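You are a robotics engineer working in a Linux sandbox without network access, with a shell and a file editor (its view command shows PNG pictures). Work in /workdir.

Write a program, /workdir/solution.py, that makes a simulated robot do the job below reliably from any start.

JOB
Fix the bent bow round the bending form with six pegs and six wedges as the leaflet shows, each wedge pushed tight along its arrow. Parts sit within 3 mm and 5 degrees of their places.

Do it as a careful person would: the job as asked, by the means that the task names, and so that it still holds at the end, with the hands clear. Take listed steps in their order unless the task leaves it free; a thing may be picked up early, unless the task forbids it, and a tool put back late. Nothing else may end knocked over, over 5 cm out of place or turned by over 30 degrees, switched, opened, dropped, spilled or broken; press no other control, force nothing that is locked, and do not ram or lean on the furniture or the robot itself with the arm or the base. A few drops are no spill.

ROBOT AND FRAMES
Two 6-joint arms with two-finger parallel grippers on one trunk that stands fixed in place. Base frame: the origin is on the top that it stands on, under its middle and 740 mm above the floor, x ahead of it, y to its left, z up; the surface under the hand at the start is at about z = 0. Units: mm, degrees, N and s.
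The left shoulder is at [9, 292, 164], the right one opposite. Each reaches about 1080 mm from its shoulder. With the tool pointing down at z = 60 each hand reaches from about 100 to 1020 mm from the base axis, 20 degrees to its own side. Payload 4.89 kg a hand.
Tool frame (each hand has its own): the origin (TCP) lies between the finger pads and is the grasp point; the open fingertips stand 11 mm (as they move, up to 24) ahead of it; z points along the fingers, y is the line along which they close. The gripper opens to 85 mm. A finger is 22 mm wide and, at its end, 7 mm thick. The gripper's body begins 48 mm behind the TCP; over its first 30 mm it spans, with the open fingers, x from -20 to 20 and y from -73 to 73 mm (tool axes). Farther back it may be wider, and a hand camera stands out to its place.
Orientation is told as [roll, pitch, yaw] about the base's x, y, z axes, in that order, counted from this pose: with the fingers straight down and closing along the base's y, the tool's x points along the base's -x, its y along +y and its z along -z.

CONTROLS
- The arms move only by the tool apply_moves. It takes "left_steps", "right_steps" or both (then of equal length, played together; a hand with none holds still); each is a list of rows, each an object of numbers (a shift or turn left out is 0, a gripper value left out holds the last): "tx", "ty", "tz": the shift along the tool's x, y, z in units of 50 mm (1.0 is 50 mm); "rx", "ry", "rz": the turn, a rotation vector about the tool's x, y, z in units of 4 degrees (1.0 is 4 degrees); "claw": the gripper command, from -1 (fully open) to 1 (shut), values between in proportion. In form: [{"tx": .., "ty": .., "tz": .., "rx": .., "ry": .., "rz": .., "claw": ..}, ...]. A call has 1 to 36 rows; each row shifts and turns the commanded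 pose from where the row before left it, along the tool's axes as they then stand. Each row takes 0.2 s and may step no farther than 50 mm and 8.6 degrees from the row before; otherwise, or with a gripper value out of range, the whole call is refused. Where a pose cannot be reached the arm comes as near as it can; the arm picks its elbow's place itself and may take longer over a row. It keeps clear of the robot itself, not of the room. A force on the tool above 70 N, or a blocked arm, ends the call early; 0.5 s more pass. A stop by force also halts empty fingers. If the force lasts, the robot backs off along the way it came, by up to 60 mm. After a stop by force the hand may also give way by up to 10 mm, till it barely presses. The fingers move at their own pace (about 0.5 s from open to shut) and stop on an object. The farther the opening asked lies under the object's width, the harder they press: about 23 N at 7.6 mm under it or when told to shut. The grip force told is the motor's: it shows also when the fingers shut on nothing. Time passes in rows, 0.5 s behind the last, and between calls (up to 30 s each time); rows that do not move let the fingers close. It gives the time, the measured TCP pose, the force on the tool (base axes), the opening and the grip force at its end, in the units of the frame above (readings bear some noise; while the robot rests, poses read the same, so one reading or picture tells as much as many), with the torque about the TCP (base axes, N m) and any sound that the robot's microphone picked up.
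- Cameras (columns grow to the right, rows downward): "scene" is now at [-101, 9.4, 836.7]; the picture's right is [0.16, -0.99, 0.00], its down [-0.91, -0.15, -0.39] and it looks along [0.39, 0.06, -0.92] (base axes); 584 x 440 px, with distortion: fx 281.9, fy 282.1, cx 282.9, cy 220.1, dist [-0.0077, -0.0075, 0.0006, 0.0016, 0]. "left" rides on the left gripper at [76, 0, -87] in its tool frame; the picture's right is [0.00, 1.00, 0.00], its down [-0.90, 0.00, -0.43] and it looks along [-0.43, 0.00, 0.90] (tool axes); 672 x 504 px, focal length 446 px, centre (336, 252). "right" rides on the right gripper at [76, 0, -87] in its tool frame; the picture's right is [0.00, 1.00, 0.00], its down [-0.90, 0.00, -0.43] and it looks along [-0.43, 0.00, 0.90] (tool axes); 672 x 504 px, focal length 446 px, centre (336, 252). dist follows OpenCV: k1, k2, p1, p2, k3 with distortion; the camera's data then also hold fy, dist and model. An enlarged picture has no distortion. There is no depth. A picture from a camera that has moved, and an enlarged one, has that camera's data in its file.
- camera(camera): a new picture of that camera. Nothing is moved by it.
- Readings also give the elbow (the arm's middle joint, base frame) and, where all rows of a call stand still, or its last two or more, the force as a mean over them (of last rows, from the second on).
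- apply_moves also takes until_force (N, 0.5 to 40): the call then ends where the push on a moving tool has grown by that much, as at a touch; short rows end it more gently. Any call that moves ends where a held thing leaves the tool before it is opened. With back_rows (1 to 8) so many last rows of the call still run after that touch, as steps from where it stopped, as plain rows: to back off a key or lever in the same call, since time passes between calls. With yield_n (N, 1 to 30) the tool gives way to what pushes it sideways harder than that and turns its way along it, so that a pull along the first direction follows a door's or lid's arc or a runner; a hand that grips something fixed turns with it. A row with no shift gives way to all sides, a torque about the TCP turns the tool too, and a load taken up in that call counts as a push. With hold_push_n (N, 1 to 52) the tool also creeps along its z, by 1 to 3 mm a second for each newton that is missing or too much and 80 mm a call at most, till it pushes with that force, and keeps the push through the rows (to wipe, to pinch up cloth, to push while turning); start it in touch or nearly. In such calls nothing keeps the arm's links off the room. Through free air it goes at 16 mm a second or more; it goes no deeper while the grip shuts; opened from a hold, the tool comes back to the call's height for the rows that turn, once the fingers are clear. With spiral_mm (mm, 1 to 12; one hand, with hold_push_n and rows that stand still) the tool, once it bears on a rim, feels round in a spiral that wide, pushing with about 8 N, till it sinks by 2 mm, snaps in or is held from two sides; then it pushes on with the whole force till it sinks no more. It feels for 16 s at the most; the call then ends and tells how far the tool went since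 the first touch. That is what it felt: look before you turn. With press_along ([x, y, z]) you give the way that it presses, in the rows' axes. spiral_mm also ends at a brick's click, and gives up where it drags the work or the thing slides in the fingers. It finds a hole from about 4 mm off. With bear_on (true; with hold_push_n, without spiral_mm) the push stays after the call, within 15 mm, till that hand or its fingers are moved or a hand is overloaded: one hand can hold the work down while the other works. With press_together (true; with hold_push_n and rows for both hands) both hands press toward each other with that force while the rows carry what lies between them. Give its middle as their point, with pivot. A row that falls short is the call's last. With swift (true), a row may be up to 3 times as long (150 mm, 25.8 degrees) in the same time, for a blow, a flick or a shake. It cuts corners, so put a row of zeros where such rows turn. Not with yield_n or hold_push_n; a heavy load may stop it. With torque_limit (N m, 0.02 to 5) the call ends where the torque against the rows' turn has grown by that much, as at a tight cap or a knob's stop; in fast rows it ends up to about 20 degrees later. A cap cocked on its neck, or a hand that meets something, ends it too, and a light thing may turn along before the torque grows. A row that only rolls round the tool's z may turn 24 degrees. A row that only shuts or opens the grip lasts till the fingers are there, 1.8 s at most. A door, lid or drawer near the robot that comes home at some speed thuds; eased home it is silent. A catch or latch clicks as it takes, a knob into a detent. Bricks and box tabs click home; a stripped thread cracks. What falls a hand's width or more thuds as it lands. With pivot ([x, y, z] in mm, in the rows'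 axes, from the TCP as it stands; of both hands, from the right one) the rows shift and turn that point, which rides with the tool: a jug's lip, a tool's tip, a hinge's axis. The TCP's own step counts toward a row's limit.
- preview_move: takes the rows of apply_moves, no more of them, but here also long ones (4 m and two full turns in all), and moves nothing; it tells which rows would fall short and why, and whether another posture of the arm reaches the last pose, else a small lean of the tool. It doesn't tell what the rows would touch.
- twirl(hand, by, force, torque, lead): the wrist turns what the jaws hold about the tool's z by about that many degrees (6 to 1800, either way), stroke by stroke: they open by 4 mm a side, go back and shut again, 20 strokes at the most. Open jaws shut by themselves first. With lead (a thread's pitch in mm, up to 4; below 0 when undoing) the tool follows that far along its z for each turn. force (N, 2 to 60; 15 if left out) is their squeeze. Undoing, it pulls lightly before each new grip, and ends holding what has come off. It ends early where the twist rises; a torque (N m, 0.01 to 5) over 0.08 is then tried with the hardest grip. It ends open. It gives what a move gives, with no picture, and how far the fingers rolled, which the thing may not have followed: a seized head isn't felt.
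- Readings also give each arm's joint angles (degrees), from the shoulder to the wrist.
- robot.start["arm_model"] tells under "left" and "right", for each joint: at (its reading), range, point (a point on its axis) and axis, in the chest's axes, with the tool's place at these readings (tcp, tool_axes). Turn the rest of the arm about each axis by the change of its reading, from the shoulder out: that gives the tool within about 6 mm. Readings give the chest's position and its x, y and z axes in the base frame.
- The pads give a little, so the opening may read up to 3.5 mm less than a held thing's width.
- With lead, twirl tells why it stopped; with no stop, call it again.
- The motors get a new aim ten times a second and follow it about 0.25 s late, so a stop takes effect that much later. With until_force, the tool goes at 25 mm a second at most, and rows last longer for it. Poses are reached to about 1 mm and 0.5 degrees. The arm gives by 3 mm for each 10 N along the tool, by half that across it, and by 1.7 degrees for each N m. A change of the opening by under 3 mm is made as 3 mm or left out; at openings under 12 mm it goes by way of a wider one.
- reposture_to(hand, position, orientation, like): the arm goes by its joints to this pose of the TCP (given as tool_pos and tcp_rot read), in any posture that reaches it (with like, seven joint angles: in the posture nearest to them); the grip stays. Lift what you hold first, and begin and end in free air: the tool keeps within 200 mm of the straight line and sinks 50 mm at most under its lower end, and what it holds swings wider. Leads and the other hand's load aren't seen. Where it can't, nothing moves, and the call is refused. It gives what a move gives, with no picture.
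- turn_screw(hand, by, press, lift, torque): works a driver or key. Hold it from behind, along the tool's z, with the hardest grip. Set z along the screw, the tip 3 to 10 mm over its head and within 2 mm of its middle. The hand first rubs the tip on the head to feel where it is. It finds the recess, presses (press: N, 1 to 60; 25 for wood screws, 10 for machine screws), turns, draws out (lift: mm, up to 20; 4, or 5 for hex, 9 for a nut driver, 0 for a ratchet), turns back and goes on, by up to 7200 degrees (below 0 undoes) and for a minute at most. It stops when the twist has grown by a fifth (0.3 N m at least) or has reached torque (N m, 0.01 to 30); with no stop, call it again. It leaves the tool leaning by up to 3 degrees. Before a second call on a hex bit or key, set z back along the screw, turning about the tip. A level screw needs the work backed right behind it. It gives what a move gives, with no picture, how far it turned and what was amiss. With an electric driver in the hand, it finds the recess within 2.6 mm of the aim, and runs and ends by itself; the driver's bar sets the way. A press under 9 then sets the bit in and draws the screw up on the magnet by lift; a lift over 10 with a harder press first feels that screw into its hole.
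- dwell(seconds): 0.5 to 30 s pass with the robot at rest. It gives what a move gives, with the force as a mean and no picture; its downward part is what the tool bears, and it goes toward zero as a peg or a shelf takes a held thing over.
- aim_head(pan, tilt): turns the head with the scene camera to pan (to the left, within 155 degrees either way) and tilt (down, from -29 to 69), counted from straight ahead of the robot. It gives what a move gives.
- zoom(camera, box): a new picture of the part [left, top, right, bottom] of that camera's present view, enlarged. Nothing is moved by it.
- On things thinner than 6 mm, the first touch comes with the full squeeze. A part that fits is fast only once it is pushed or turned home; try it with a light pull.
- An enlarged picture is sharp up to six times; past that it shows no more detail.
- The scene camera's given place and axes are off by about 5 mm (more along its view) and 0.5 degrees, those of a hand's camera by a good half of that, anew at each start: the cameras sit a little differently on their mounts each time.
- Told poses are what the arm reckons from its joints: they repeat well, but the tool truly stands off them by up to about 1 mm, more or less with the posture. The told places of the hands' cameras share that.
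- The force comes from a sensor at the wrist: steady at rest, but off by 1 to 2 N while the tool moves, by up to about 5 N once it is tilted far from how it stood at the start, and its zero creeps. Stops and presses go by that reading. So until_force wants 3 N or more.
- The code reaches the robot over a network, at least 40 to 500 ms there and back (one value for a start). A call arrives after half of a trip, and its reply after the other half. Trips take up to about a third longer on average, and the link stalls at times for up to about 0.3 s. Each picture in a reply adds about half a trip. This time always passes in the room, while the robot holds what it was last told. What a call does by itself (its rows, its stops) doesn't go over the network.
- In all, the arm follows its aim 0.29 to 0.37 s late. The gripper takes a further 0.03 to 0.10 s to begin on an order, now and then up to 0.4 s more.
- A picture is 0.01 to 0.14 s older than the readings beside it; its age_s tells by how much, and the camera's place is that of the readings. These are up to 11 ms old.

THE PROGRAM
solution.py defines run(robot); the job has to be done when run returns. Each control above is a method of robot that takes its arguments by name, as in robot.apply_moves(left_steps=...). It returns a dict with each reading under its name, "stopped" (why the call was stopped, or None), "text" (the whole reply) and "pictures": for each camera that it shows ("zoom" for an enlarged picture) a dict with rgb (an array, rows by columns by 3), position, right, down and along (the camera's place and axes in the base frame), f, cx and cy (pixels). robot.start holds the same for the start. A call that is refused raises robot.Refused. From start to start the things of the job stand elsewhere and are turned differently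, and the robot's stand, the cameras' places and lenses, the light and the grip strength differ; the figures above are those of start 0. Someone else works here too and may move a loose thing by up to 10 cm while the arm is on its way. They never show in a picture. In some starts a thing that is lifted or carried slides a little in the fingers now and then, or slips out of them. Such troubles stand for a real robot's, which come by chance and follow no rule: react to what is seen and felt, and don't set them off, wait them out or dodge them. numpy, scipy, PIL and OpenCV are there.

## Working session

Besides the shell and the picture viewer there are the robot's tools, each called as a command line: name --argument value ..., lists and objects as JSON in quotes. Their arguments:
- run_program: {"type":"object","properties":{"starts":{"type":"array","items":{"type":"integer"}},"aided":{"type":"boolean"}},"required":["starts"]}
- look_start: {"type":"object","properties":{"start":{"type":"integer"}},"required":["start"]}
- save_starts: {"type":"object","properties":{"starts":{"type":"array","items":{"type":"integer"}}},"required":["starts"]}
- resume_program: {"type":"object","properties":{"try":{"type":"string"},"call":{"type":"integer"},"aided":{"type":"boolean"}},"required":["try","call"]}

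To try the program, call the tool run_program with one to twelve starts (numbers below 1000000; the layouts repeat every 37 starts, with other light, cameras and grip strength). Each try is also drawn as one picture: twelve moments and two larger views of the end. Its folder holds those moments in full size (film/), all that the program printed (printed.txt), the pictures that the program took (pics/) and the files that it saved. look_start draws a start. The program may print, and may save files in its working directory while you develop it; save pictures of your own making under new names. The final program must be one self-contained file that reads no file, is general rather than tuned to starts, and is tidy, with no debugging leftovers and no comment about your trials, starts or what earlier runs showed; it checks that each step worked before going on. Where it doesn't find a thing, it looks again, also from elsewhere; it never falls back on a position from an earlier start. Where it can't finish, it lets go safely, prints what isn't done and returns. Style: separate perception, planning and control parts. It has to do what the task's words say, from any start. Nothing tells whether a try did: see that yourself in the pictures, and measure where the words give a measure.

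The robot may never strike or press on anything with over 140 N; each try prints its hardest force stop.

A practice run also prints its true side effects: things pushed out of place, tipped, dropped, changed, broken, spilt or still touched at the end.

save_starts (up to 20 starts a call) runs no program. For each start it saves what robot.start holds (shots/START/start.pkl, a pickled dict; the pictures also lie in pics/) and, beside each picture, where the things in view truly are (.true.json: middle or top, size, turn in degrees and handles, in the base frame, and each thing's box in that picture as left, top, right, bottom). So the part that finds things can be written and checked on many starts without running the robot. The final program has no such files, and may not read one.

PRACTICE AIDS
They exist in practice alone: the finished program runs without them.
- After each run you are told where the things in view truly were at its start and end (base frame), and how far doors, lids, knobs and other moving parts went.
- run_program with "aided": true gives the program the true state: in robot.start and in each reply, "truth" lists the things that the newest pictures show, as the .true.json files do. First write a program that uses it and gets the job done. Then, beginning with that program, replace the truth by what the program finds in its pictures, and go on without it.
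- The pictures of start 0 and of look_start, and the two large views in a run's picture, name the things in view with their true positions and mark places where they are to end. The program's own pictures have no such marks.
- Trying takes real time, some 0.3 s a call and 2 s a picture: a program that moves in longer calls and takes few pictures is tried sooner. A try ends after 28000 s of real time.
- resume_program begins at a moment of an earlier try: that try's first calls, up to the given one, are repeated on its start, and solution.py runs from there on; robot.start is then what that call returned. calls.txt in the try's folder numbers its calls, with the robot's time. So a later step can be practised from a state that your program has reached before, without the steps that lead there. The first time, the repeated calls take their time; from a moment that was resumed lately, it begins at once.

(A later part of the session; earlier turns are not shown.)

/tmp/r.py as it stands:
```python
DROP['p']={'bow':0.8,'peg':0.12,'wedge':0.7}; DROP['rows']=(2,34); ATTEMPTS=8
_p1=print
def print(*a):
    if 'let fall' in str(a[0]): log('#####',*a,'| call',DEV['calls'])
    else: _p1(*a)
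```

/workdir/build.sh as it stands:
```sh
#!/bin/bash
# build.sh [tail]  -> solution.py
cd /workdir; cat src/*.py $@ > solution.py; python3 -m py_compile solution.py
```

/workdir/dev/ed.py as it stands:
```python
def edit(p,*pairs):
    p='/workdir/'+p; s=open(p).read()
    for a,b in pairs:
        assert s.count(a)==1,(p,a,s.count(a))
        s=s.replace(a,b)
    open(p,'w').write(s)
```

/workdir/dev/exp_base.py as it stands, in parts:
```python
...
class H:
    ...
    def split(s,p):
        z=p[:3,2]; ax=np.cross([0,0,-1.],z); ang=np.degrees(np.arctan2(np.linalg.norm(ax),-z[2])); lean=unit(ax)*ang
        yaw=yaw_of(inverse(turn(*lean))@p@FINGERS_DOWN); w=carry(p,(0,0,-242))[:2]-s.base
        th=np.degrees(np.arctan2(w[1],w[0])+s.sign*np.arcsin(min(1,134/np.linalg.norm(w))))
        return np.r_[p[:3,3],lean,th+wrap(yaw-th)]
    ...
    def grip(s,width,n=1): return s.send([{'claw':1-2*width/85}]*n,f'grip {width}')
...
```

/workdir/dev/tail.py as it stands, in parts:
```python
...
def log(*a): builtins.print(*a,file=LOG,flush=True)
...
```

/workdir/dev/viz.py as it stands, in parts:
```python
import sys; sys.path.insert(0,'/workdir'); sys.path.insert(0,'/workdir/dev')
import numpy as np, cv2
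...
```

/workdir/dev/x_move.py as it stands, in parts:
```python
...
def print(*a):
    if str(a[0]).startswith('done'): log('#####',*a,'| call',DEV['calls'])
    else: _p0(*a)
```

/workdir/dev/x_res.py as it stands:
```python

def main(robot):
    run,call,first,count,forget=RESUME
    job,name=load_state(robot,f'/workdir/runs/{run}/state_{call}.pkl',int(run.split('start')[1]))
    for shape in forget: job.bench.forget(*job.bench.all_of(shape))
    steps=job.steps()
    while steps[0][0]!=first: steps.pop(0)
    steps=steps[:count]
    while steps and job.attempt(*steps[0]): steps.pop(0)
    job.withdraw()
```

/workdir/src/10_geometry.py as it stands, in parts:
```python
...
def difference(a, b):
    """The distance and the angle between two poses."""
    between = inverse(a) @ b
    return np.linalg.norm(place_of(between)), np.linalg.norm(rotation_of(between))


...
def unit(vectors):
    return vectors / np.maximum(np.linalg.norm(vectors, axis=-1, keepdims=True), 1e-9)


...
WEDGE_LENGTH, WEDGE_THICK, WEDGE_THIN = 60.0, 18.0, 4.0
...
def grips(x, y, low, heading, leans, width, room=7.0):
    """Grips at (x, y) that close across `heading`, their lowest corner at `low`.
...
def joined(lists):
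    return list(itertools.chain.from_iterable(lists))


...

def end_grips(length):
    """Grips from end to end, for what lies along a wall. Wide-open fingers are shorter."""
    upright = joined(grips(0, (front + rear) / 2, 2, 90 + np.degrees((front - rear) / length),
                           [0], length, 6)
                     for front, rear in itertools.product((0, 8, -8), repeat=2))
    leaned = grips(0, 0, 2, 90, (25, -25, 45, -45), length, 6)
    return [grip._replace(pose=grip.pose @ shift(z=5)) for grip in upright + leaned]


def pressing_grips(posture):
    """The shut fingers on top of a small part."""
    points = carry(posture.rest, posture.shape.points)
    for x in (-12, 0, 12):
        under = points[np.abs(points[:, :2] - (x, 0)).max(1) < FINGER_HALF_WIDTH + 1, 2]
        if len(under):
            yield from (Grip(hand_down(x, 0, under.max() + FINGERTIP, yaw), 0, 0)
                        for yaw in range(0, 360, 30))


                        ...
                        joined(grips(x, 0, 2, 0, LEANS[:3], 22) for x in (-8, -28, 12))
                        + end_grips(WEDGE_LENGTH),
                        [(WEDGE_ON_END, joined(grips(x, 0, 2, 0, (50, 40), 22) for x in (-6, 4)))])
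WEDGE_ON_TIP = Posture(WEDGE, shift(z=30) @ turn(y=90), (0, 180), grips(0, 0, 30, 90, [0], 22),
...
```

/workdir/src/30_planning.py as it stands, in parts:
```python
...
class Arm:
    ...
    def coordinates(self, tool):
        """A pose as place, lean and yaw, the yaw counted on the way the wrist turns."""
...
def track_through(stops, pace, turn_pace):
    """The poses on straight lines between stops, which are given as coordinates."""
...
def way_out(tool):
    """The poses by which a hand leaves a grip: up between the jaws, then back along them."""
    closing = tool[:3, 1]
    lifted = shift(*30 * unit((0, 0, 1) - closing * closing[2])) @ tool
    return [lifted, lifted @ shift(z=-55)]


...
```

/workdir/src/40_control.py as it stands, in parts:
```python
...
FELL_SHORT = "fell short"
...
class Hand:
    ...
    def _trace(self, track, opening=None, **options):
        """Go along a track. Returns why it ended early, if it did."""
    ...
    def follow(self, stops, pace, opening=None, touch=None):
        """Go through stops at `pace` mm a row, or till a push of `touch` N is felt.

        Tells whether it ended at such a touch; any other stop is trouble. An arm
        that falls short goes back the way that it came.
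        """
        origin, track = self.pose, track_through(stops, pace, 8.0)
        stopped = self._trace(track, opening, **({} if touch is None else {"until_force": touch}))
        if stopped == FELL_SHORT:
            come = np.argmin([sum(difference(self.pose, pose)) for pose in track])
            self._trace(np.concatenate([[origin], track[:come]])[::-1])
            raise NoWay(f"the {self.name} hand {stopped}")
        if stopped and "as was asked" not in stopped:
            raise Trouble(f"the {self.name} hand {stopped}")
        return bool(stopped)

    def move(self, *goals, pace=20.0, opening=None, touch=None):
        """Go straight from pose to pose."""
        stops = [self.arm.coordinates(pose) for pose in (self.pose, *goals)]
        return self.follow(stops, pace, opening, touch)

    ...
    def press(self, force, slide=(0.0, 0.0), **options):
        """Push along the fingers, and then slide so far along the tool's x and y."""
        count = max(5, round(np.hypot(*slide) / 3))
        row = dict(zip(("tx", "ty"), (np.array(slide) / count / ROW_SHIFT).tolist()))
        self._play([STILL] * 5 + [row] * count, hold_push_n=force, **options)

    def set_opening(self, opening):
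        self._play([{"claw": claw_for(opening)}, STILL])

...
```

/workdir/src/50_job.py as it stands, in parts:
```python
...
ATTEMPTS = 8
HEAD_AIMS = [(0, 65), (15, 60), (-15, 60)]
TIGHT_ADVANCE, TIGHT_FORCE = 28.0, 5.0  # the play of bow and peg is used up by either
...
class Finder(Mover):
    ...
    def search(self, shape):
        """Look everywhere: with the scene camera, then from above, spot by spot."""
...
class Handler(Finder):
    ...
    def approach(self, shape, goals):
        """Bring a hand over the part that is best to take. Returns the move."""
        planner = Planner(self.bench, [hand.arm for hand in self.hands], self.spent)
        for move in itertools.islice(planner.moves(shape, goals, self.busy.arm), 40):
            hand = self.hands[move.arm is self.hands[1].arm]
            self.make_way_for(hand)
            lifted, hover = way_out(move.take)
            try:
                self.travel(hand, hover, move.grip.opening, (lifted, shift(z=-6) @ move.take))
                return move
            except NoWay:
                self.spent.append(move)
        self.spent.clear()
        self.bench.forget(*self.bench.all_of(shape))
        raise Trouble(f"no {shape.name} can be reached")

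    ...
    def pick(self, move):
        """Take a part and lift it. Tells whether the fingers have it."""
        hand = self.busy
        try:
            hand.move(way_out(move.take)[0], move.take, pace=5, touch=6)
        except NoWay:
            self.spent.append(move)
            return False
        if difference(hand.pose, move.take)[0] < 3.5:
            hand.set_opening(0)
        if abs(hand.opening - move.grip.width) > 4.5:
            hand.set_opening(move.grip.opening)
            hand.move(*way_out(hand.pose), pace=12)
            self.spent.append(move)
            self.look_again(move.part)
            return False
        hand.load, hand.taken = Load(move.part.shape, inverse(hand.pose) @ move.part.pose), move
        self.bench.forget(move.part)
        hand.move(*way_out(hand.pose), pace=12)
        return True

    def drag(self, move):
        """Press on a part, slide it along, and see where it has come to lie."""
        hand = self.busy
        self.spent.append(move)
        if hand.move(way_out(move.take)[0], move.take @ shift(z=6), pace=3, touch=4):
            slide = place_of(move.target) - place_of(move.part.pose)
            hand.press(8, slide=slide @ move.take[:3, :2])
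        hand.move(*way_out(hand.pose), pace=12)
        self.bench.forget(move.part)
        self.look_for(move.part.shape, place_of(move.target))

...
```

run_program --starts '[2,3,4,10,11,15]' --aided true

```text
start 2: the program ran to its end; ended at 2089 s after 885 calls; force stops 0; side effects: none; picture: runs/048_start2/film.png
truly, at the start (base frame, mm): bent oak bow middle [305.0, 459.0, 10.0], turned -147.0 degrees; walnut peg middle [432.0, -269.0, 40.0], turned -68.0 degrees; cherry wedge middle [371.0, -180.0, 11.0], turned -157.0 degrees; walnut peg middle [451.0, -316.0, 40.0], turned -68.0 degrees; cherry wedge middle [213.0, -65.0, 11.0], turned 78.0 degrees; walnut peg middle [470.0, -362.0, 40.0], turned -68.0 degrees; cherry wedge middle [125.0, -138.0, 11.0], turned 108.0 degrees; walnut peg middle [478.0, -250.0, 40.0], turned -68.0 degrees; cherry wedge middle [331.0, -384.0, 11.0], turned -73.0 degrees; walnut peg middle [497.0, -297.0, 40.0], turned -68.0 degrees; cherry wedge middle [357.0, -256.0, 11.0], turned -179.0 degrees; walnut peg middle [516.0, -343.0, 40.0], turned -68.0 degrees; cherry wedge middle [90.0, -244.0, 11.0], turned 86.0 degrees; leaflet middle [648.0, 45.0, 133.0], turned -90.0 degrees; peg block middle [474.0, -306.0, 13.0], turned -68.0 degrees
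truly, at the end (base frame, mm): bent oak bow middle [361.0, 45.0, 40.0], turned -90.0 degrees; walnut peg middle [476.0, 94.0, 39.0], turned -64.0 degrees; cherry wedge middle [296.0, 165.0, 41.0], turned -173.0 degrees; walnut peg middle [394.0, 171.0, 39.0], turned -62.0 degrees; cherry wedge middle [392.0, 158.0, 41.0], turned 169.0 degrees; walnut peg middle [476.0, -4.0, 39.0], turned -57.0 degrees; cherry wedge middle [464.0, 2.0, 41.0], turned -118.0 degrees; walnut peg middle [294.0, 178.0, 39.0], turned -75.0 degrees; cherry wedge middle [464.0, 87.0, 41.0], turned 118.0 degrees; walnut peg middle [294.0, -88.0, 39.0], turned -47.0 degrees; cherry wedge middle [391.0, -68.0, 41.0], turned -168.0 degrees; walnut peg middle [394.0, -81.0, 39.0], turned -57.0 degrees; cherry wedge middle [294.0, -75.0, 41.0], turned 173.0 degrees
drive the left crown wedge: the wedge slipped from the hand
drive the right crown wedge: the wedge slipped from the hand
drive the right shoulder wedge: the left hand fell short

start 3: the program ran to its end; ended at 1826 s after 849 calls; force stops 0; side effects: none; picture: runs/048_start3/film.png
truly, at the start (base frame, mm): bent oak bow middle [317.0, 449.0, 10.0], turned 100.0 degrees; walnut peg middle [496.0, -205.0, 40.0], turned -91.0 degrees; cherry wedge middle [373.0, -195.0, 11.0], turned -158.0 degrees; walnut peg middle [495.0, -255.0, 40.0], turned -91.0 degrees; cherry wedge middle [168.0, -22.0, 11.0], turned 58.0 degrees; walnut peg middle [495.0, -305.0, 40.0], turned -91.0 degrees; cherry wedge middle [277.0, -228.0, 11.0], turned -28.0 degrees; walnut peg middle [546.0, -206.0, 40.0], turned -91.0 degrees; cherry wedge middle [328.0, -301.0, 11.0], turned 75.0 degrees; walnut peg middle [545.0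, -256.0, 40.0], turned -91.0 degrees; walnut peg middle [545.0, -306.0, 40.0], turned -91.0 degrees; cherry wedge middle [660.0, -295.0, 11.0], turned -8.0 degrees; leaflet middle [640.0, 54.0, 133.0], turned -88.0 degrees; peg block middle [520.0, -255.0, 13.0], turned -91.0 degrees
truly, at the end (base frame, mm): bent oak bow middle [361.0, 45.0, 40.0], turned -90.0 degrees; walnut peg middle [394.0, 171.0, 39.0], turned -93.0 degrees; cherry wedge middle [392.0, 158.0, 41.0], turned 168.0 degrees; walnut peg middle [476.0, 94.0, 39.0], turned -87.0 degrees; cherry wedge middle [391.0, -68.0, 41.0], turned -168.0 degrees; walnut peg middle [294.0, 178.0, 39.0], turned -94.0 degrees; cherry wedge middle [296.0, 165.0, 41.0], turned -173.0 degrees; walnut peg middle [394.0, -81.0, 39.0], turned -88.0 degrees; cherry wedge middle [464.0, 87.0, 41.0], turned 118.0 degrees; walnut peg middle [476.0, -3.0, 39.0], turned -89.0 degrees; cherry wedge middle [464.0, 3.0, 41.0], turned -119.0 degrees; walnut peg middle [294.0, -88.0, 39.0], turned -82.0 degrees; cherry wedge middle [295.0, -74.0, 41.0], turned 173.0 degrees
set the left crown peg: the peg slipped from the hand
drive the left crown wedge: the wedge slipped from the hand
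drive the right shoulder wedge: the right hand fell short

start 4: the program ran to its end; ended at 728 s after 428 calls; force stops 0; side effects: none; picture: runs/048_start4/film.png
truly, at the start (base frame, mm): bent oak bow middle [358.0, 451.0, 10.0], turned -74.0 degrees; walnut peg middle [406.0, -188.0, 40.0], turned -63.0 degrees; cherry wedge middle [221.0, -248.0, 11.0], turned -75.0 degrees; walnut peg middle [429.0, -233.0, 40.0], turned -63.0 degrees; cherry wedge middle [271.0, -154.0, 11.0], turned -124.0 degrees; walnut peg middle [451.0, -277.0, 40.0], turned -63.0 degrees; cherry wedge middle [108.0, -62.0, 11.0], turned 153.0 degrees; walnut peg middle [450.0, -165.0, 40.0], turned -63.0 degrees; cherry wedge middle [207.0, -349.0, 11.0], turned -141.0 degrees; walnut peg middle [473.0, -210.0, 40.0], turned -63.0 degrees; cherry wedge middle [168.0, -142.0, 11.0], turned -134.0 degrees; walnut peg middle [496.0, -254.0, 40.0], turned -63.0 degrees; cherry wedge middle [505.0, -341.0, 11.0], turned -17.0 degrees; leaflet middle [640.0, 125.0, 133.0], turned -93.0 degrees; peg block middle [451.0, -221.0, 13.0], turned -63.0 degrees
truly, at the end (base frame, mm): bent oak bow middle [361.0, 95.0, 40.0], turned -90.0 degrees; walnut peg middle [476.0, 144.0, 39.0], turned -60.0 degrees; cherry wedge middle [296.0, 215.0, 41.0], turned -173.0 degrees; walnut peg middle [394.0, 221.0, 39.0], turned -61.0 degrees; cherry wedge middle [391.0, 208.0, 41.0], turned 169.0 degrees; walnut peg middle [476.0, 47.0, 39.0], turned -58.0 degrees; cherry wedge middle [464.0, 53.0, 41.0], turned -118.0 degrees; walnut peg middle [294.0, 228.0, 39.0], turned -74.0 degrees; cherry wedge middle [295.0, -24.0, 41.0], turned 173.0 degrees; walnut peg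 middle [294.0, -38.0, 39.0], turned -44.0 degrees; cherry wedge middle [464.0, 138.0, 41.0], turned 117.0 degrees; walnut peg middle [394.0, -31.0, 39.0], turned -57.0 degrees; cherry wedge middle [391.0, -18.0, 41.0], turned -167.0 degrees

start 10: the program ran to its end; ended at 1710 s after 815 calls; force stops 0; side effects: none; picture: runs/048_start10/film.png
truly, at the start (base frame, mm): bent oak bow middle [321.0, 478.0, 10.0], turned -139.0 degrees; walnut peg middle [389.0, -143.0, 40.0], turned -111.0 degrees; cherry wedge middle [251.0, -160.0, 11.0], turned 62.0 degrees; walnut peg middle [371.0, -190.0, 40.0], turned -111.0 degrees; cherry wedge middle [527.0, -226.0, 11.0], turned 16.0 degrees; walnut peg middle [352.0, -236.0, 40.0], turned -111.0 degrees; cherry wedge middle [255.0, -361.0, 11.0], turned 73.0 degrees; walnut peg middle [435.0, -161.0, 40.0], turned -111.0 degrees; cherry wedge middle [128.0, -132.0, 11.0], turned 118.0 degrees; walnut peg middle [417.0, -208.0, 40.0], turned -111.0 degrees; cherry wedge middle [262.0, -246.0, 11.0], turned 44.0 degrees; walnut peg middle [399.0, -254.0, 40.0], turned -111.0 degrees; cherry wedge middle [366.0, -388.0, 11.0], turned 2.0 degrees; leaflet middle [597.0, 102.0, 133.0], turned -89.0 degrees; peg block middle [394.0, -199.0, 13.0], turned -111.0 degrees
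truly, at the end (base frame, mm): bent oak bow middle [311.0, 95.0, 40.0], turned -90.0 degrees; walnut peg middle [426.0, 46.0, 39.0], turned -118.0 degrees; cherry wedge middle [246.0, 215.0, 41.0], turned -173.0 degrees; walnut peg middle [344.0, 221.0, 39.0], turned -123.0 degrees; cherry wedge middle [244.0, -25.0, 41.0], turned 173.0 degrees; walnut peg middle [426.0, 144.0, 39.0], turned -121.0 degrees; cherry wedge middle [341.0, -18.0, 41.0], turned -169.0 degrees; walnut peg middle [344.0, -31.0, 39.0], turned -117.0 degrees; cherry wedge middle [414.0, 137.0, 41.0], turned 117.0 degrees; walnut peg middle [244.0, -38.0, 39.0], turned -103.0 degrees; cherry wedge middle [414.0, 52.0, 41.0], turned -117.0 degrees; walnut peg middle [244.0, 228.0, 39.0], turned -134.0 degrees; cherry wedge middle [342.0, 208.0, 41.0], turned 168.0 degrees
drive the left shoulder wedge: the wedge slipped from the hand
drive the right leg wedge: the left hand fell short

start 11: the program ran to its end; ended at 910 s after 507 calls; force stops 0; side effects: none; picture: runs/048_start11/film.png
truly, at the start (base frame, mm): bent oak bow middle [406.0, 431.0, 10.0], turned 148.0 degrees; walnut peg middle [436.0, -186.0, 40.0], turned -97.0 degrees; cherry wedge middle [235.0, -317.0, 11.0], turned 74.0 degrees; walnut peg middle [430.0, -236.0, 40.0], turned -97.0 degrees; cherry wedge middle [290.0, -174.0, 11.0], turned -170.0 degrees; walnut peg middle [425.0, -285.0, 40.0], turned -97.0 degrees; cherry wedge middle [521.0, -370.0, 11.0], turned -10.0 degrees; walnut peg middle [486.0, -192.0, 40.0], turned -97.0 degrees; cherry wedge middle [286.0, -236.0, 11.0], turned 57.0 degrees; walnut peg middle [480.0, -241.0, 40.0], turned -97.0 degrees; cherry wedge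 middle [583.0, -262.0, 11.0], turned 59.0 degrees; walnut peg middle [474.0, -291.0, 40.0], turned -97.0 degrees; cherry wedge middle [176.0, -173.0, 11.0], turned -158.0 degrees; leaflet middle [641.0, 45.0, 133.0], turned -90.0 degrees; peg block middle [455.0, -238.0, 13.0], turned -97.0 degrees
truly, at the end (base frame, mm): bent oak bow middle [361.0, 45.0, 40.0], turned -90.0 degrees; walnut peg middle [476.0, -4.0, 39.0], turned -87.0 degrees; cherry wedge middle [295.0, -75.0, 41.0], turned 173.0 degrees; walnut peg middle [394.0, 171.0, 39.0], turned -92.0 degrees; cherry wedge middle [391.0, 158.0, 41.0], turned 168.0 degrees; walnut peg middle [476.0, 94.0, 39.0], turned -93.0 degrees; cherry wedge middle [391.0, -68.0, 41.0], turned -166.0 degrees; walnut peg middle [394.0, -81.0, 39.0], turned -86.0 degrees; cherry wedge middle [464.0, 87.0, 41.0], turned 119.0 degrees; walnut peg middle [294.0, -88.0, 39.0], turned -74.0 degrees; cherry wedge middle [464.0, 3.0, 41.0], turned -118.0 degrees; walnut peg middle [294.0, 178.0, 39.0], turned -95.0 degrees; cherry wedge middle [296.0, 165.0, 41.0], turned -173.0 degrees

start 15: the program ran to its end; ended at 1153 s after 584 calls; force stops 0; side effects: none; picture: runs/048_start15/film.png
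truly, at the start (base frame, mm): bent oak bow middle [326.0, 449.0, 10.0], turned 46.0 degrees; walnut peg middle [530.0, -222.0, 40.0], turned -99.0 degrees; cherry wedge middle [176.0, -117.0, 11.0], turned -79.0 degrees; walnut peg middle [523.0, -271.0, 40.0], turned -99.0 degrees; cherry wedge middle [272.0, -219.0, 11.0], turned -120.0 degrees; walnut peg middle [515.0, -321.0, 40.0], turned -99.0 degrees; cherry wedge middle [285.0, -320.0, 11.0], turned 139.0 degrees; walnut peg middle [580.0, -230.0, 40.0], turned -99.0 degrees; cherry wedge middle [143.0, -204.0, 11.0], turned 88.0 degrees; walnut peg middle [572.0, -279.0, 40.0], turned -99.0 degrees; cherry wedge middle [365.0, -382.0, 11.0], turned -58.0 degrees; walnut peg middle [564.0, -328.0, 40.0], turned -99.0 degrees; cherry wedge middle [438.0, -205.0, 11.0], turned 146.0 degrees; leaflet middle [643.0, 51.0, 133.0], turned -89.0 degrees; peg block middle [547.0, -275.0, 13.0], turned -99.0 degrees
truly, at the end (base frame, mm): bent oak bow middle [361.0, 45.0, 40.0], turned -90.0 degrees; walnut peg middle [476.0, -4.0, 39.0], turned -87.0 degrees; cherry wedge middle [464.0, 88.0, 41.0], turned 118.0 degrees; walnut peg middle [394.0, 171.0, 39.0], turned -93.0 degrees; cherry wedge middle [296.0, 165.0, 41.0], turned -173.0 degrees; walnut peg middle [476.0, 94.0, 39.0], turned -98.0 degrees; cherry wedge middle [391.0, 158.0, 41.0], turned 169.0 degrees; walnut peg middle [394.0, -81.0, 39.0], turned -87.0 degrees; cherry wedge middle [391.0, -68.0, 41.0], turned -169.0 degrees; walnut peg middle [294.0, -88.0, 39.0], turned -81.0 degrees; cherry wedge middle [464.0, 2.0, 41.0], turned -118.0 degrees; walnut peg middle [294.0, 178.0, 39.0], turned -105.0 degrees; cherry wedge middle [295.0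, -75.0, 41.0], turned 173.0 degrees
drive the right shoulder wedge: the right hand fell short
drive the right shoulder wedge: the right hand fell short
drive the right shoulder wedge: the right hand fell short
drive the right shoulder wedge: the right hand fell short
drive the right shoulder wedge: the right hand fell short
```

```bash
cd /workdir; for s in 2 3 10 15; do echo "== $s"; grep -B4 -m1 "fell short" runs/048_start$s/log.txt | cut -c1-210; done; grep -c "w 0$" runs/048_*/log.txt
```

```text
== 2
 787 t1888.5 l set_opening<pick<fetch rows 2 [538.3, 55.9, 33.8] [-0.8, -0.2, 2.2] F [-3.0, 13.1, 31.0] T [-0.43, 0.4, -0.03] w 26.8 
 788 t1891.3 l set_opening<pick<fetch rows 2 [538.0, 57.0, 36.6] [-0.8, -0.2, 2.1] F [0.9, 0.9, 0.4] T [-0.06, 0.13, 0.02] w 72.7 
 789 t1894.2 l _trace<follow<move rows 9 [536.7, 53.9, 105.9] [-0.1, 0.2, 2.4] F [1.4, 1.1, -0.2] T [-0.12, 0.24, 0.01] w 72.7 
 790 t1896.9 l _trace<follow<move rows 8 [538.0, 56.9, 36.1] [-0.9, -0.3, 2.3] F [0.6, 0.6, 0.5] T [-0.03, 0.1, 0.05] w 72.7 
##### drive the right shoulder wedge: the left hand fell short | call 790 real 1417
== 3
 695 t1508.1 r set_opening<pick<fetch rows 2 [534.9, 47.1, 34.9] [0.4, 0.0, -0.4] F [-1.3, 13.8, 26.2] T [-0.3, 0.12, -0.05] w 23.6 
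 696 t1511.6 r set_opening<pick<fetch rows 2 [535.8, 50.2, 40.2] [0.4, -0.1, -0.4] F [0.4, -0.1, -0.7] T [0.01, 0.05, 0.02] w 73.0 
 697 t1514.2 r _trace<follow<move rows 9 [533.0, 41.1, 106.7] [0.4, -0.1, -0.4] F [0.3, 0.2, -0.8] T [-0.04, 0.03, 0.03] w 73.0 
 698 t1516.4 r _trace<follow<move rows 7 [536.1, 50.0, 40.3] [0.3, 0.1, -0.4] F [0.4, 0.1, -0.4] T [-0.03, 0.07, 0.04] w 73.0 
##### drive the right shoulder wedge: the right hand fell short | call 698 real 1232
== 10
 666 t1446.0 l set_opening<pick<fetch rows 2 [320.9, -59.4, 57.0] [-1.0, 0.1, 96.5] F [-7.9, -0.7, 15.3] T [0.17, -0.42, 0.05] w 45.7 
 667 t1448.3 l set_opening<pick<fetch rows 2 [320.6, -59.3, 59.9] [-1.5, 0.3, 96.7] F [0.4, -0.3, -0.1] T [0.06, 0.02, 0.01] w 72.7 
 668 t1450.8 l _trace<follow<move rows 9 [321.1, -57.8, 135.5] [-0.4, 0.0, 96.2] F [0.2, 0.2, -0.4] T [-0.01, 0.02, 0.0] w 72.7 
 669 t1453.0 l _trace<follow<move rows 8 [320.9, -59.5, 59.9] [-1.0, 0.4, 96.7] F [-0.1, 0.1, -0.3] T [-0.01, -0.04, 0.01] w 72.4 
##### drive the right leg wedge: the left hand fell short | call 669 real 1171
== 15
 424 t816.7 r set_opening<pick<fetch rows 2 [533.4, 70.5, 32.0] [-0.6, -0.5, 6.6] F [-4.4, 11.6, 21.8] T [-0.49, 0.0, -0.17] w 31.5 
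 425 t819.6 r set_opening<pick<fetch rows 2 [533.0, 71.5, 34.6] [-0.8, -0.2, 6.3] F [-0.4, 0.5, -0.6] T [-0.04, -0.04, -0.01] w 72.1 
 426 t822.3 r _trace<follow<move rows 9 [532.3, 65.9, 105.8] [-0.3, -0.2, 6.8] F [-0.5, 0.2, -0.6] T [0.0, -0.05, -0.03] w 72.1 
 427 t824.8 r _trace<follow<move rows 8 [532.8, 71.9, 34.7] [-0.8, -0.2, 6.3] F [-0.3, 0.3, -0.7] T [0.01, 0.01, -0.03] w 72.1 
##### drive the right shoulder wedge: the right hand fell short | call 427 real 596
runs/048_start10/log.txt:7
runs/048_start11/log.txt:0
runs/048_start15/log.txt:0
runs/048_start2/log.txt:2
runs/048_start3/log.txt:3
runs/048_start4/log.txt:0
```

```bash
cd /workdir && for s in 2 3 10 15; do echo "== $s"; grep -E "MOVE WEDGE|DROP|#####|TRUTH" runs/048_start$s/log.txt | grep -v "peg" | awk '/TRUTH/{if($0==p)next;p=$0} {print}' | sed -e 's/target.*parked/parked/' -e 's/| call.*//' | cut -c1-150 | grep -B4 -A3 "w 0$" | head -40; done
```

```text
== 2
  TRUTH [([464.0, 2.0, 41.0], -119.0, 0), ([464.0, 87.0, 41.0], 118.0, 0), ([531.0, 53.0, 5.0], -89.0, 90)]
  MOVE WEDGE_ON_SIDE (531.5,52.8,0.0) yaw -89.2 tilt 0.0 take (539.5,52.9,21.0) yaw 0.8 tilt 0.0 parked True w 60
  MOVE WEDGE_ON_SIDE (536.9,53.3,0.0) yaw -87.9 tilt 0.0 take (532.9,53.1,21.0) yaw -5.6 tilt 0.0 parked True w 60
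  MOVE WEDGE_ON_SIDE (531.7,55.4,0.0) yaw 77.7 tilt 0.0 take (531.7,55.4,21.0) yaw 3.0 tilt 0.0 parked True w 60
  MOVE WEDGE_UPRIGHT (521.0,251.2,4.3) yaw 129.9 tilt 44.7 take (543.5,274.4,37.0) yaw -28.4 tilt 44.7 parked True w 0
  TRUTH [([518.0, 252.0, 5.0], 127.0, 90)]
  MOVE WEDGE_ON_SIDE (518.9,251.5,0.0) yaw 127.1 tilt 0.0 take (510.3,262.9,27.5) yaw -52.9 tilt 40.0 parked True w 22
  MOVE WEDGE_ON_END (352.1,45.1,54.0) yaw -119.9 tilt 0.0 take (360.2,59.3,90.7) yaw 60.1 tilt 45.0 parked True w 15
--
DROP True 25 (335.5,-90.8,41.0) yaw -7.5 tilt 0.0
##### drive the right leg wedge: the wedge was let fall 
  TRUTH [([352.0, -94.0, 41.0], -13.0, 180)]
  TRUTH []
  MOVE WEDGE_UPRIGHT (352.2,-94.5,30.0) yaw -12.8 tilt 0.0 take (363.9,-97.2,76.0) yaw 17.2 tilt 0.0 parked True w 0
  TRUTH [([361.0, -95.0, 41.0], -13.0, 180)]
  MOVE WEDGE_UPRIGHT (361.0,-95.3,30.0) yaw -12.8 tilt 0.0 take (359.2,-103.1,51.0) yaw 77.2 tilt 0.0 parked True w 60
  MOVE WEDGE_UPRIGHT (352.1,45.1,54.0) yaw 0.1 tilt 0.0 take (323.1,45.2,85.0) yaw -173.2 tilt 0.0 parked False w 18
== 3
DROP True 35 (479.2,42.4,41.0) yaw -111.1 tilt 0.0
##### drive the left crown wedge: the wedge was let fall 
  TRUTH [([473.0, 37.0, 41.0], -110.0, 0)]
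  TRUTH []
  MOVE WEDGE_UPRIGHT (472.9,37.7,30.0) yaw -110.0 tilt 0.0 take (477.0,49.0,76.0) yaw 100.0 tilt 0.0 parked True w 0
  TRUTH [([478.0, 40.0, 41.0], -107.0, 0)]
  MOVE WEDGE_UPRIGHT (478.5,39.8,30.0) yaw -108.5 tilt 0.0 take (482.3,51.1,76.0) yaw 101.5 tilt 0.0 parked True w 0
  TRUTH [([490.0, 46.0, 41.0], -107.0, 0)]
  MOVE WEDGE_UPRIGHT (489.8,46.6,30.0) yaw -107.7 tilt 0.0 take (493.4,58.0,76.0) yaw 102.3 tilt 0.0 parked True w 0
  TRUTH [([495.0, 54.0, 41.0], -108.0, 0)]
  MOVE WEDGE_UPRIGHT (494.6,54.0,30.0) yaw -108.6 tilt 0.0 take (499.6,65.0,64.0) yaw 78.1 tilt 0.0 parked True w 16
##### drive the left crown wedge: the wedge slipped from the hand 
== 10
DROP False 55 (440.2,133.4,41.0) yaw 34.5 tilt 0.0
##### drive the left crown wedge: the wedge was let fall 
  TRUTH [([431.0, 109.0, 60.0], -160.0, 90)]
  TRUTH []
  MOVE WEDGE_ON_END (430.1,109.5,30.0) yaw 86.4 tilt 0.0 take (429.3,97.6,114.0) yaw 86.4 tilt 0.0 parked True w 0
  TRUTH [([431.0, 109.0, 60.0], -136.0, 90)]
  MOVE WEDGE_ON_END (430.6,109.4,30.0) yaw 86.6 tilt 0.0 take (431.3,121.4,114.0) yaw -93.4 tilt 0.0 parked True w 0
  TRUTH [([430.0, 108.0, 60.0], -177.0, 90)]
  MOVE WEDGE_ON_END (430.3,108.6,30.0) yaw 85.2 tilt 0.0 take (429.3,96.6,114.0) yaw 115.2 tilt 0.0 parked True w 0
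  TRUTH [([431.0, 108.0, 60.0], -165.0, 90)]
  MOVE WEDGE_ON_END (430.4,108.6,30.0) yaw 84.0 tilt 0.0 take (429.1,96.7,114.0) yaw -66.0 tilt 0.0 parked True w 0
  TRUTH [([442.0, 143.0, 41.0], 67.0, 0)]
  MOVE WEDGE_UPRIGHT (441.5,143.0,30.0) yaw 66.8 tilt 0.0 take (441.5,143.0,51.0) yaw -7.9 tilt 0.0 parked True w 60
  MOVE WEDGE_UPRIGHT (301.6,95.1,54.0) yaw 59.6 tilt 0.0 take (289.6,73.3,87.0) yaw -127.1 tilt 15.0 parked False w 18
--
DROP True 25 (396.6,196.9,41.0) yaw 151.7 tilt 0.0
##### drive the left shoulder wedge: the wedge was let fall 
  TRUTH [([414.0, 138.0, 41.0], 117.0, 0), ([388.0, 201.0, 41.0], 148.0, 0)]
  TRUTH []
  MOVE WEDGE_UPRIGHT (386.7,202.2,30.0) yaw 147.8 tilt 0.0 take (396.9,195.8,76.0) yaw -122.2 tilt 0.0 parked True w 0
  TRUTH [([414.0, 138.0, 41.0], 117.0, 0), ([396.0, 207.0, 41.0], 148.0, 0)]
  MOVE WEDGE_UPRIGHT (395.9,206.7,30.0) yaw 147.5 tilt 0.0 take (393.2,209.9,58.0) yaw -39.2 tilt 0.0 parked True w 13
  MOVE WEDGE_UPRIGHT (301.6,95.1,54.0) yaw 149.6 tilt 0.0 take (326.7,80.5,85.0) yaw -37.1 tilt 0.0 parked False w 18
--
DROP True 45 (287.5,-31.2,41.0) yaw -2.1 tilt 0.0
##### drive the right leg wedge: the wedge was let fall 
  TRUTH [([306.0, -31.0, 41.0], 0.0, 0)]
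  TRUTH []
  MOVE WEDGE_UPRIGHT (305.9,-31.0,30.0) yaw -0.2 tilt 0.0 take (317.9,-31.0,76.0) yaw -0.2 tilt 0.0 parked True w 0
  TRUTH [([300.0, -43.0, 35.0], 3.0, 90)]
  MOVE WEDGE_ON_SIDE (299.8,-43.5,30.0) yaw 2.1 tilt 0.0 take (287.8,-44.0,70.4) yaw 92.1 tilt 0.0 parked True w 0
  TRUTH [([299.0, -50.0, 35.0], 3.0, 90)]
  MOVE WEDGE_ON_SIDE (299.3,-49.6,30.0) yaw 2.7 tilt 0.0 take (299.6,-57.6,51.0) yaw -87.3 tilt 0.0 parked True w 60
  TRUTH [([312.0, -51.0, 35.0], 3.0, 90)]
== 15
```

```bash
cd /workdir && python - <<'E'
import glob,re
for f in sorted(glob.glob('runs/*/log.txt')):
    if '020_start60' in f: continue
    L=open(f).read().split('\n'); out=[]
    for i,l in enumerate(L):
        if 'MOVE' in l and re.search(r'w (60|68)$',l):
            nxt=[x for x in L[i+1:i+9] if 'set_opening<pick' in x]
            if any('MOVE' in x for x in L[i+1:i+5]) or not nxt: continue
            m=re.search(r'MOVE (\S+) \(.*?,.*?,(.*?)\).*?tilt (\S+) take \(.*?,.*?,(.*?)\) yaw \S+ tilt (\S+)',l)
            out.append(f"{m[1][-7:]} lean {m[5]} w {re.search(r' w (\S+)',nxt[0])[1]}" if False else (m[1][-7:],m[5],re.search(r' w (\S+)',nxt[0])[1]))
    if out: print(f[5:-8],out)
E
grep -E "MOVE WEDGE|DROP|#####" runs/048_start15/log.txt | sed -n '/done: drive the right leg/,$p' | sed -e 's/target.*parked/parked/' -e 's/| call.*//' | cut -c1-150 | head -24
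```

```text
018_start22 [('UPRIGHT', '0.0', '60.8')]
020_start39 [('UPRIGHT', '0.0', '60.8')]
022_start64 [('UPRIGHT', '0.0', '60.0')]
023_start25 [('G_LYING', '0.0', '69.2')]
026_start76 [('UPRIGHT', '0.0', '60.8')]
028_start0 [('UPRIGHT', '0.0', '60.8')]
028_start12 [('G_LYING', '0.0', '67.9')]
029_start22 [('UPRIGHT', '0.0', '60.8')]
031_start24 [('G_LYING', '0.0', '68.0')]
040_start405 [('UPRIGHT', '0.0', '60.0')]
042_start389 [('UPRIGHT', '45.0', '60.1')]
043_start446 [('UPRIGHT', '0.0', '60.9')]
043_start463 [('UPRIGHT', '45.0', '60.1'), ('UPRIGHT', '0.0', '60.8')]
043_start466 [('UPRIGHT', '0.0', '60.8')]
045_start493 [('UPRIGHT', '25.0', '60.1')]
045_start502 [('UPRIGHT', '25.0', '60.0')]
047_start17 [('UPRIGHT', '25.0', '60.0')]
047_start27 [('UPRIGHT', '0.0', '60.1'), ('UPRIGHT', '10.5', '60.1')]
047_start35 [('ON_SIDE', '0.0', '39.5'), ('ON_SIDE', '0.0', '36.5'), ('UPRIGHT', '0.0', '60.0'), ('UPRIGHT', '0.0', '60.8')]
047_start5 [('ON_SIDE', '0.0', '19.7'), ('ON_SIDE', '25.0', '60.5')]
047_start7 [('G_LYING', '0.0', '68.0'), ('G_LYING', '0.0', '79.9'), ('G_LYING', '0.0', '79.9'), ('G_LYING', '0.0', '79.9'), ('G_LYING', '0.0', '80.5'), ('G_LYING', '0.0', '80.5'), ('G_LYING', '0.0', '80.5'), ('G_LYING', '0.0', '79.9'), ('G_LYING', '0.0', '80.5'), ('G_LYING', '0.0', '80.5'), ('G_LYING', '0.5', '79.9'), ('G_LYING', '0.0', '79.9'), ('G_LYING', '0.0', '79.9'), ('G_LYING', '0.0', '80.5'), ('G_LYING', '0.0', '79.9'), ('G_LYING', '0.0', '79.9'), ('G_LYING', '0.0', '79.9'), ('G_LYING', '0.0', '79.9'), ('G_LYING', '0.0', '80.5'), ('G_LYING', '0.0', '80.5'), ('G_LYING', '0.0', '79.9'), ('G_LYING', '0.0', '79.9'), ('G_LYING', '0.0', '80.5'), ('G_LYING', '0.0', '80.5'), ('G_LYING', '0.0', '79.9'), ('G_LYING', '0.0', '79.9'), ('G_LYING', '0.0', '80.5'), ('G_LYING', '0.0', '80.5'),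 ('G_LYING', '0.0', '79.9')]
048_start10 [('UPRIGHT', '0.0', '60.8'), ('ON_SIDE', '0.0', '47.9'), ('ON_SIDE', '0.0', '49.3'), ('ON_SIDE', '0.0', '45.7'), ('ON_SIDE', '0.0', '47.9'), ('ON_SIDE', '0.0', '47.9')]
048_start15 [('ON_SIDE', '0.0', '31.5'), ('ON_SIDE', '0.0', '24.5'), ('ON_SIDE', '0.0', '72.4'), ('ON_SIDE', '0.0', '31.8'), ('ON_SIDE', '0.0', '26.2'), ('ON_SIDE', '0.0', '22.8'), ('ON_SIDE', '0.0', '60.5')]
048_start2 [('UPRIGHT', '0.0', '60.8'), ('UPRIGHT', '0.0', '59.9'), ('ON_SIDE', '0.0', '26.8'), ('ON_SIDE', '0.0', '60.8')]
048_start3 [('ON_SIDE', '0.0', '23.6'), ('UPRIGHT', '0.0', '60.8'), ('UPRIGHT', '0.0', '60.0')]
##### done: drive the right leg wedge 
  MOVE WEDGE_UPRIGHT (531.2,61.1,0.0) yaw -90.7 tilt 0.0 take (531.2,61.1,21.0) yaw -0.7 tilt 0.0 parked True w 60
  MOVE WEDGE_ON_SIDE (531.7,66.7,-0.0) yaw 80.0 tilt 0.0 take (531.7,66.7,21.0) yaw 5.3 tilt 0.0 parked True w 60
##### drive the right shoulder wedge: the right hand fell short 
  MOVE WEDGE_ON_SIDE (532.3,66.3,-0.0) yaw 81.3 tilt 0.0 take (528.4,66.9,21.0) yaw -1.0 tilt 0.0 parked True w 60
  MOVE WEDGE_ON_SIDE (536.9,47.0,-0.0) yaw -90.3 tilt 0.0 take (528.9,47.0,21.0) yaw -0.3 tilt 0.0 parked True w 60
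##### drive the right shoulder wedge: the right hand fell short 
  MOVE WEDGE_ON_SIDE (536.8,46.7,-0.0) yaw -90.5 tilt 0.0 take (528.8,46.7,21.0) yaw -0.5 tilt 0.0 parked True w 60
  MOVE WEDGE_ON_SIDE (537.8,28.4,-0.0) yaw -92.3 tilt 0.0 take (533.8,28.6,21.0) yaw 5.3 tilt 0.0 parked True w 60
  MOVE WEDGE_ON_SIDE (533.8,28.7,0.0) yaw -90.5 tilt 0.0 take (533.8,28.7,21.0) yaw -0.5 tilt 0.0 parked True w 60
##### drive the right shoulder wedge: the right hand fell short 
  MOVE WEDGE_ON_SIDE (537.0,28.4,0.0) yaw -92.1 tilt 0.0 take (529.0,28.7,21.0) yaw -2.1 tilt 0.0 parked True w 60
  MOVE WEDGE_ON_SIDE (538.0,8.6,0.0) yaw -92.6 tilt 0.0 take (534.0,8.8,21.0) yaw 5.1 tilt 0.0 parked True w 60
##### drive the right shoulder wedge: the right hand fell short 
  MOVE WEDGE_ON_SIDE (535.7,9.1,0.0) yaw -91.0 tilt 0.0 take (535.7,9.1,21.0) yaw -1.0 tilt 0.0 parked True w 60
  MOVE WEDGE_ON_SIDE (537.1,-11.3,0.0) yaw -84.1 tilt 0.0 take (533.2,-11.7,21.0) yaw -1.8 tilt 0.0 parked True w 60
##### drive the right shoulder wedge: the right hand fell short 
  MOVE WEDGE_ON_SIDE (537.3,-11.2,0.0) yaw -84.1 tilt 0.0 take (533.3,-11.6,21.0) yaw -1.7 tilt 0.0 parked True w 60
  MOVE WEDGE_ON_SIDE (535.0,-33.9,0.0) yaw -92.8 tilt 0.0 take (535.0,-33.9,21.0) yaw -2.8 tilt 0.0 parked True w 60
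  MOVE WEDGE_ON_SIDE (352.3,45.1,54.0) yaw -120.0 tilt 0.0 take (350.1,41.4,81.5) yaw -120.0 tilt 40.0 parked True w 22
  MOVE WEDGE_ON_END (352.3,45.1,54.0) yaw 0.0 tilt 0.0 take (335.9,45.1,90.7) yaw -180.0 tilt 45.0 parked True w 15
  MOVE WEDGE_UPRIGHT (352.3,45.1,54.0) yaw 0.0 tilt 0.0 take (323.3,45.3,85.0) yaw -173.3 tilt 0.0 parked False w 18
##### done: drive the right shoulder wedge 
##### done: check all wedges 
```

```bash
cd /workdir && python - <<'E'
import sys; sys.path.insert(0,'/workdir/dev')
from ed import edit
edit('src/10_geometry.py',
('''def end_grips(length):
    """Grips from end to end, for what lies along a wall. Wide-open fingers are shorter."""
    upright = joined(grips(0, (front + rear) / 2, 2, 90 + np.degrees((front - rear) / length),
''','''def end_grips(length, low=2.0):
    """Grips from end to end, for what lies along a wall. Wide-open fingers are shorter."""
    upright = joined(grips(0, (front + rear) / 2, low, 90 + np.degrees((front - rear) / length),
'''),
('''    leaned = grips(0, 0, 2, 90, (25, -25, 45, -45), length, 6)
''','''    leaned = grips(0, 0, low, 90, (25, -25, 45, -45), length, 6)
'''),
('''                        + end_grips(WEDGE_LENGTH),
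''','''                        + end_grips(WEDGE_LENGTH, low=-1),
'''),
('''    for x in (-12, 0, 12):
        under''','''    for x in np.array([0, -0.4, 0.4]) * points[:, 0].max():
        under'''))
edit('src/40_control.py',
('''        stopped = self._trace(track, opening, **({} if touch is None else {"until_force": touch}))
''','''        options = {} if touch is None else {"until_force": touch}
        stopped = self._trace(track, opening, **options)
        if stopped == FELL_SHORT and max(difference(self.pose, track[-1])) < 25:
            rest = track_through([self.arm.coordinates(self.pose), stops[-1]], pace, 8.0)
            stopped = self._trace(rest, **options)
'''))
edit('src/50_job.py',
('''            hand.set_opening(move.grip.opening)
            hand.move(*way_out(hand.pose), pace=12)
            self.spent.append(move)
''','''            self.spent.append(move)
            hand.set_opening(move.grip.opening)
            hand.move(*way_out(hand.pose), pace=12)
'''),
('''            hand.press(8, slide=slide @ move.take[:3, :2])
''','''            hand.press(8, slide=(slide + DRAG_LOSS * unit(slide)) @ move.take[:3, :2])
'''),
('''HEAD_AIMS = [''','''DRAG_LOSS = 4.0  # by so much a dragged part lags behind the fingers
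HEAD_AIMS = ['''))
E
grep "#####" runs/048_start15/log.txt | tail -9 | head -3; grep -B7 -A3 "peg slipped" runs/048_start3/log.txt | cut -c1-200; grep -E "TRUTH|MOVE" runs/048_start3/log.txt | sed -n 3,9p | cut -c1-200;  grep "#####" runs/047_start7/log.txt | grep "right leg peg"
```

```text
##### done: drive the right crown wedge | call 386
##### done: drive the right leg wedge | call 416
##### drive the right shoulder wedge: the right hand fell short | call 427 real 596
  MOVE PEG_UPRIGHT (492.6,-256.4,6.0) yaw 88.8 tilt 0.0 take (492.6,-256.4,80.0) yaw 58.8 tilt 0.0 target (475.9,92.5,39.0) yaw 89.4 tilt 0.0 parked False w 16
 105 camera confirm<fetch<_fetch1 {'camera': 'right'}
   refit peg (494.3,-254.4,6.0) yaw 88.8 tilt 0.0 0.87 [([495.0, -255.0, 40.0], -91.0, 0)]
 106 t228.5 r _trace<follow<move rows 18 [494.5, -254.1, 80.7] [-0.2, 0.2, 58.9] F [-0.4, 0.2, -0.6] T [-0.04, -0.06, 0.03] w 30.0 
 107 t229.9 r set_opening<pick<fetch rows 2 [494.5, -254.1, 80.7] [-0.2, 0.2, 58.9] F [-0.2, 0.2, -0.1] T [-0.07, -0.04, 0.03] w 16.0 
 108 t232.5 r _trace<follow<move rows 9 [494.2, -254.4, 165.2] [0.0, 0.4, 58.9] F [-0.3, 0.0, -0.7] T [0.0, -0.04, 0.0] w 16.0 
 110 t234.8 r _trace<follow<travel rows 23 [406.5, -226.9, 154.6] [-0.2, 0.2, 58.9] F [0.2, 0.1, -0.1] T [-0.01, 0.02, 0.01] w 0.0 STOP stopped in row 7 (right hand): the held thing left the tool; the
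##### set the left crown peg: the peg slipped from the hand | call 110 real 165
 112 t237.2 r _trace<follow<travel rows 5 [365.4, -250.4, 235.0] [0.0, 0.0, 29.3] F [0.1, -0.1, -0.4] T [0.01, 0.01, 0.01] w 0.0 
 113 camera look_over<look_for<g {'camera': 'right'}
 115 t240.2 r _trace<follow<travel rows 9 [405.4, -274.3, 235.5] [0.0, -0.2, 88.9] F [-0.4, 0.2, -0.5] T [-0.04, -0.05, 0.02] w 0.0 
  MOVE PEG_UPRIGHT (492.6,-256.4,6.0) yaw 88.8 tilt 0.0 take (492.6,-256.4,80.0) yaw 58.8 tilt 0.0 target (475.9,92.5,39.0) yaw 89.4 tilt 0.0 parked False w 16
  TRUTH [([436.0, -275.0, 34.0], -91.0, 0)]
  TRUTH []
  MOVE PEG_UPRIGHT (435.5,-274.8,0.0) yaw -4.4 tilt 0.0 take (435.5,-274.8,74.0) yaw -124.4 tilt 0.0 target (475.9,92.5,39.0) yaw -0.6 tilt 0.0 parked False w 16
  MOVE PEG_UPRIGHT (493.3,-304.9,6.0) yaw 89.3 tilt 0.0 take (493.3,-304.9,80.0) yaw -30.7 tilt 0.0 target (294.7,178.7,39.0) yaw 89.4 tilt 0.0 parked False w 16
  MOVE PEG_UPRIGHT (494.6,-204.9,6.0) yaw 89.3 tilt 0.0 take (494.6,-204.9,80.0) yaw -30.7 tilt 0.0 target (395.4,170.7,39.0) yaw 89.4 tilt 0.0 parked False w 16
  MOVE PEG_UPRIGHT (544.0,-255.6,6.0) yaw 89.3 tilt 0.0 take (544.0,-255.6,80.0) yaw -90.7 tilt 0.0 target (475.0,-4.5,39.0) yaw 89.4 tilt 0.0 parked False w 16
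##### set the right leg peg: the peg was let fall | call 303
##### done: set the right leg peg | call 337
```

```bash
cd /workdir && echo "RESUME=('048_start15',416,'drive the right shoulder wedge',2,[])" > /tmp/r.py; ./build.sh dev/tail.py dev/x_res.py /tmp/r.py; tail -2 runs/048_start15/calls.txt | cut -c1-100
```

```text
583 1150.2 s apply_moves
584 1152.7 s apply_moves
```

resume_program --try "048_start15" --call 416 --aided true

```text
start 15: the program ran to its end; ended at 1028 s after 110 calls; force stops 0; side effects: none; picture: runs/049_start15/film.png
truly, at the start (base frame, mm): bent oak bow middle [326.0, 449.0, 10.0], turned 46.0 degrees; walnut peg middle [530.0, -222.0, 40.0], turned -99.0 degrees; cherry wedge middle [176.0, -117.0, 11.0], turned -79.0 degrees; walnut peg middle [523.0, -271.0, 40.0], turned -99.0 degrees; cherry wedge middle [272.0, -219.0, 11.0], turned -120.0 degrees; walnut peg middle [515.0, -321.0, 40.0], turned -99.0 degrees; cherry wedge middle [285.0, -320.0, 11.0], turned 139.0 degrees; walnut peg middle [580.0, -230.0, 40.0], turned -99.0 degrees; cherry wedge middle [143.0, -204.0, 11.0], turned 88.0 degrees; walnut peg middle [572.0, -279.0, 40.0], turned -99.0 degrees; cherry wedge middle [365.0, -382.0, 11.0], turned -58.0 degrees; walnut peg middle [564.0, -328.0, 40.0], turned -99.0 degrees; cherry wedge middle [438.0, -205.0, 11.0], turned 146.0 degrees; leaflet middle [643.0, 51.0, 133.0], turned -89.0 degrees; peg block middle [547.0, -275.0, 13.0], turned -99.0 degrees
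truly, at the end (base frame, mm): bent oak bow middle [361.0, 45.0, 40.0], turned -90.0 degrees; walnut peg middle [476.0, -4.0, 39.0], turned -87.0 degrees; cherry wedge middle [464.0, 88.0, 41.0], turned 118.0 degrees; walnut peg middle [394.0, 171.0, 39.0], turned -93.0 degrees; cherry wedge middle [296.0, 165.0, 41.0], turned -173.0 degrees; walnut peg middle [476.0, 94.0, 39.0], turned -98.0 degrees; cherry wedge middle [391.0, 158.0, 41.0], turned 169.0 degrees; walnut peg middle [394.0, -81.0, 39.0], turned -88.0 degrees; cherry wedge middle [391.0, -68.0, 41.0], turned -168.0 degrees; walnut peg middle [294.0, -88.0, 39.0], turned -81.0 degrees; cherry wedge middle [464.0, 2.0, 41.0], turned -118.0 degrees; walnut peg middle [294.0, 178.0, 39.0], turned -105.0 degrees; cherry wedge middle [295.0, -75.0, 41.0], turned 173.0 degrees
done: drive the right shoulder wedge
done: check all wedges
```

```bash
cd /workdir && grep -E "MOVE|set_opening<pick|#####" runs/049_start15/log.txt | sed -e 's/target.*parked/parked/' | cut -c1-170 | head -30;  echo "RESUME=('047_start7',337,'set the right shoulder peg',1,[])" > /tmp/r.py; ./build.sh dev/tail.py dev/x_res.py /tmp/r.py
```

```text
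  MOVE WEDGE_UPRIGHT (531.2,61.1,0.0) yaw -90.7 tilt 0.0 take (531.2,61.1,21.0) yaw -0.7 tilt 0.0 parked True w 60
  MOVE WEDGE_ON_SIDE (532.4,65.9,-0.0) yaw 81.9 tilt 0.0 take (528.4,66.5,18.0) yaw -0.4 tilt 0.0 parked True w 60
  MOVE WEDGE_ON_SIDE (530.9,67.4,-0.0) yaw 74.9 tilt 0.0 take (530.9,67.4,18.0) yaw 0.2 tilt 0.0 parked True w 60
 427 t822.2 r set_opening<pick<fetch rows 2 [531.9, 66.4, 18.7] [0.0, 0.2, 4.5] F [-0.9, -0.5, 2.3] T [0.09, -0.04, -0.02] w 61.2 
  MOVE WEDGE_ON_SIDE (352.3,45.1,54.0) yaw 60.0 tilt 0.0 take (354.4,48.9,81.5) yaw 60.0 tilt 40.0 parked True w 22
  MOVE WEDGE_ON_SIDE (346.5,47.9,54.0) yaw -103.1 tilt 0.0 take (345.5,43.7,81.5) yaw -103.1 tilt 40.0 parked True w 22
 452 t890.5 r set_opening<pick<fetch rows 2 [346.7, 44.1, 81.3] [-0.2, 39.6, -103.1] F [1.3, 0.4, 2.5] T [-0.21, 0.19, 0.1] w 22.0 
  MOVE WEDGE_ON_END (352.3,45.1,54.0) yaw 0.0 tilt 0.0 take (335.9,45.1,90.7) yaw -180.0 tilt 45.0 parked True w 15
 466 t925.5 r set_opening<pick<fetch rows 2 [337.2, 44.3, 90.0] [0.5, 45.1, -180.0] F [0.1, 0.0, 0.3] T [0.03, 0.07, -0.07] w 15.0 
  MOVE WEDGE_UPRIGHT (352.3,45.1,54.0) yaw 0.0 tilt 0.0 take (323.3,45.3,85.0) yaw -173.3 tilt 0.0 parked False w 18
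 479 t951.2 r set_opening<pick<fetch rows 2 [322.7, 43.1, 84.5] [-0.4, -0.1, -172.0] F [-0.3, 0.4, -0.4] T [-0.01, -0.01, -0.02] w 18.5 
##### done: drive the right shoulder wedge | call 504 real 506
##### done: check all wedges | call 522 real 524
```

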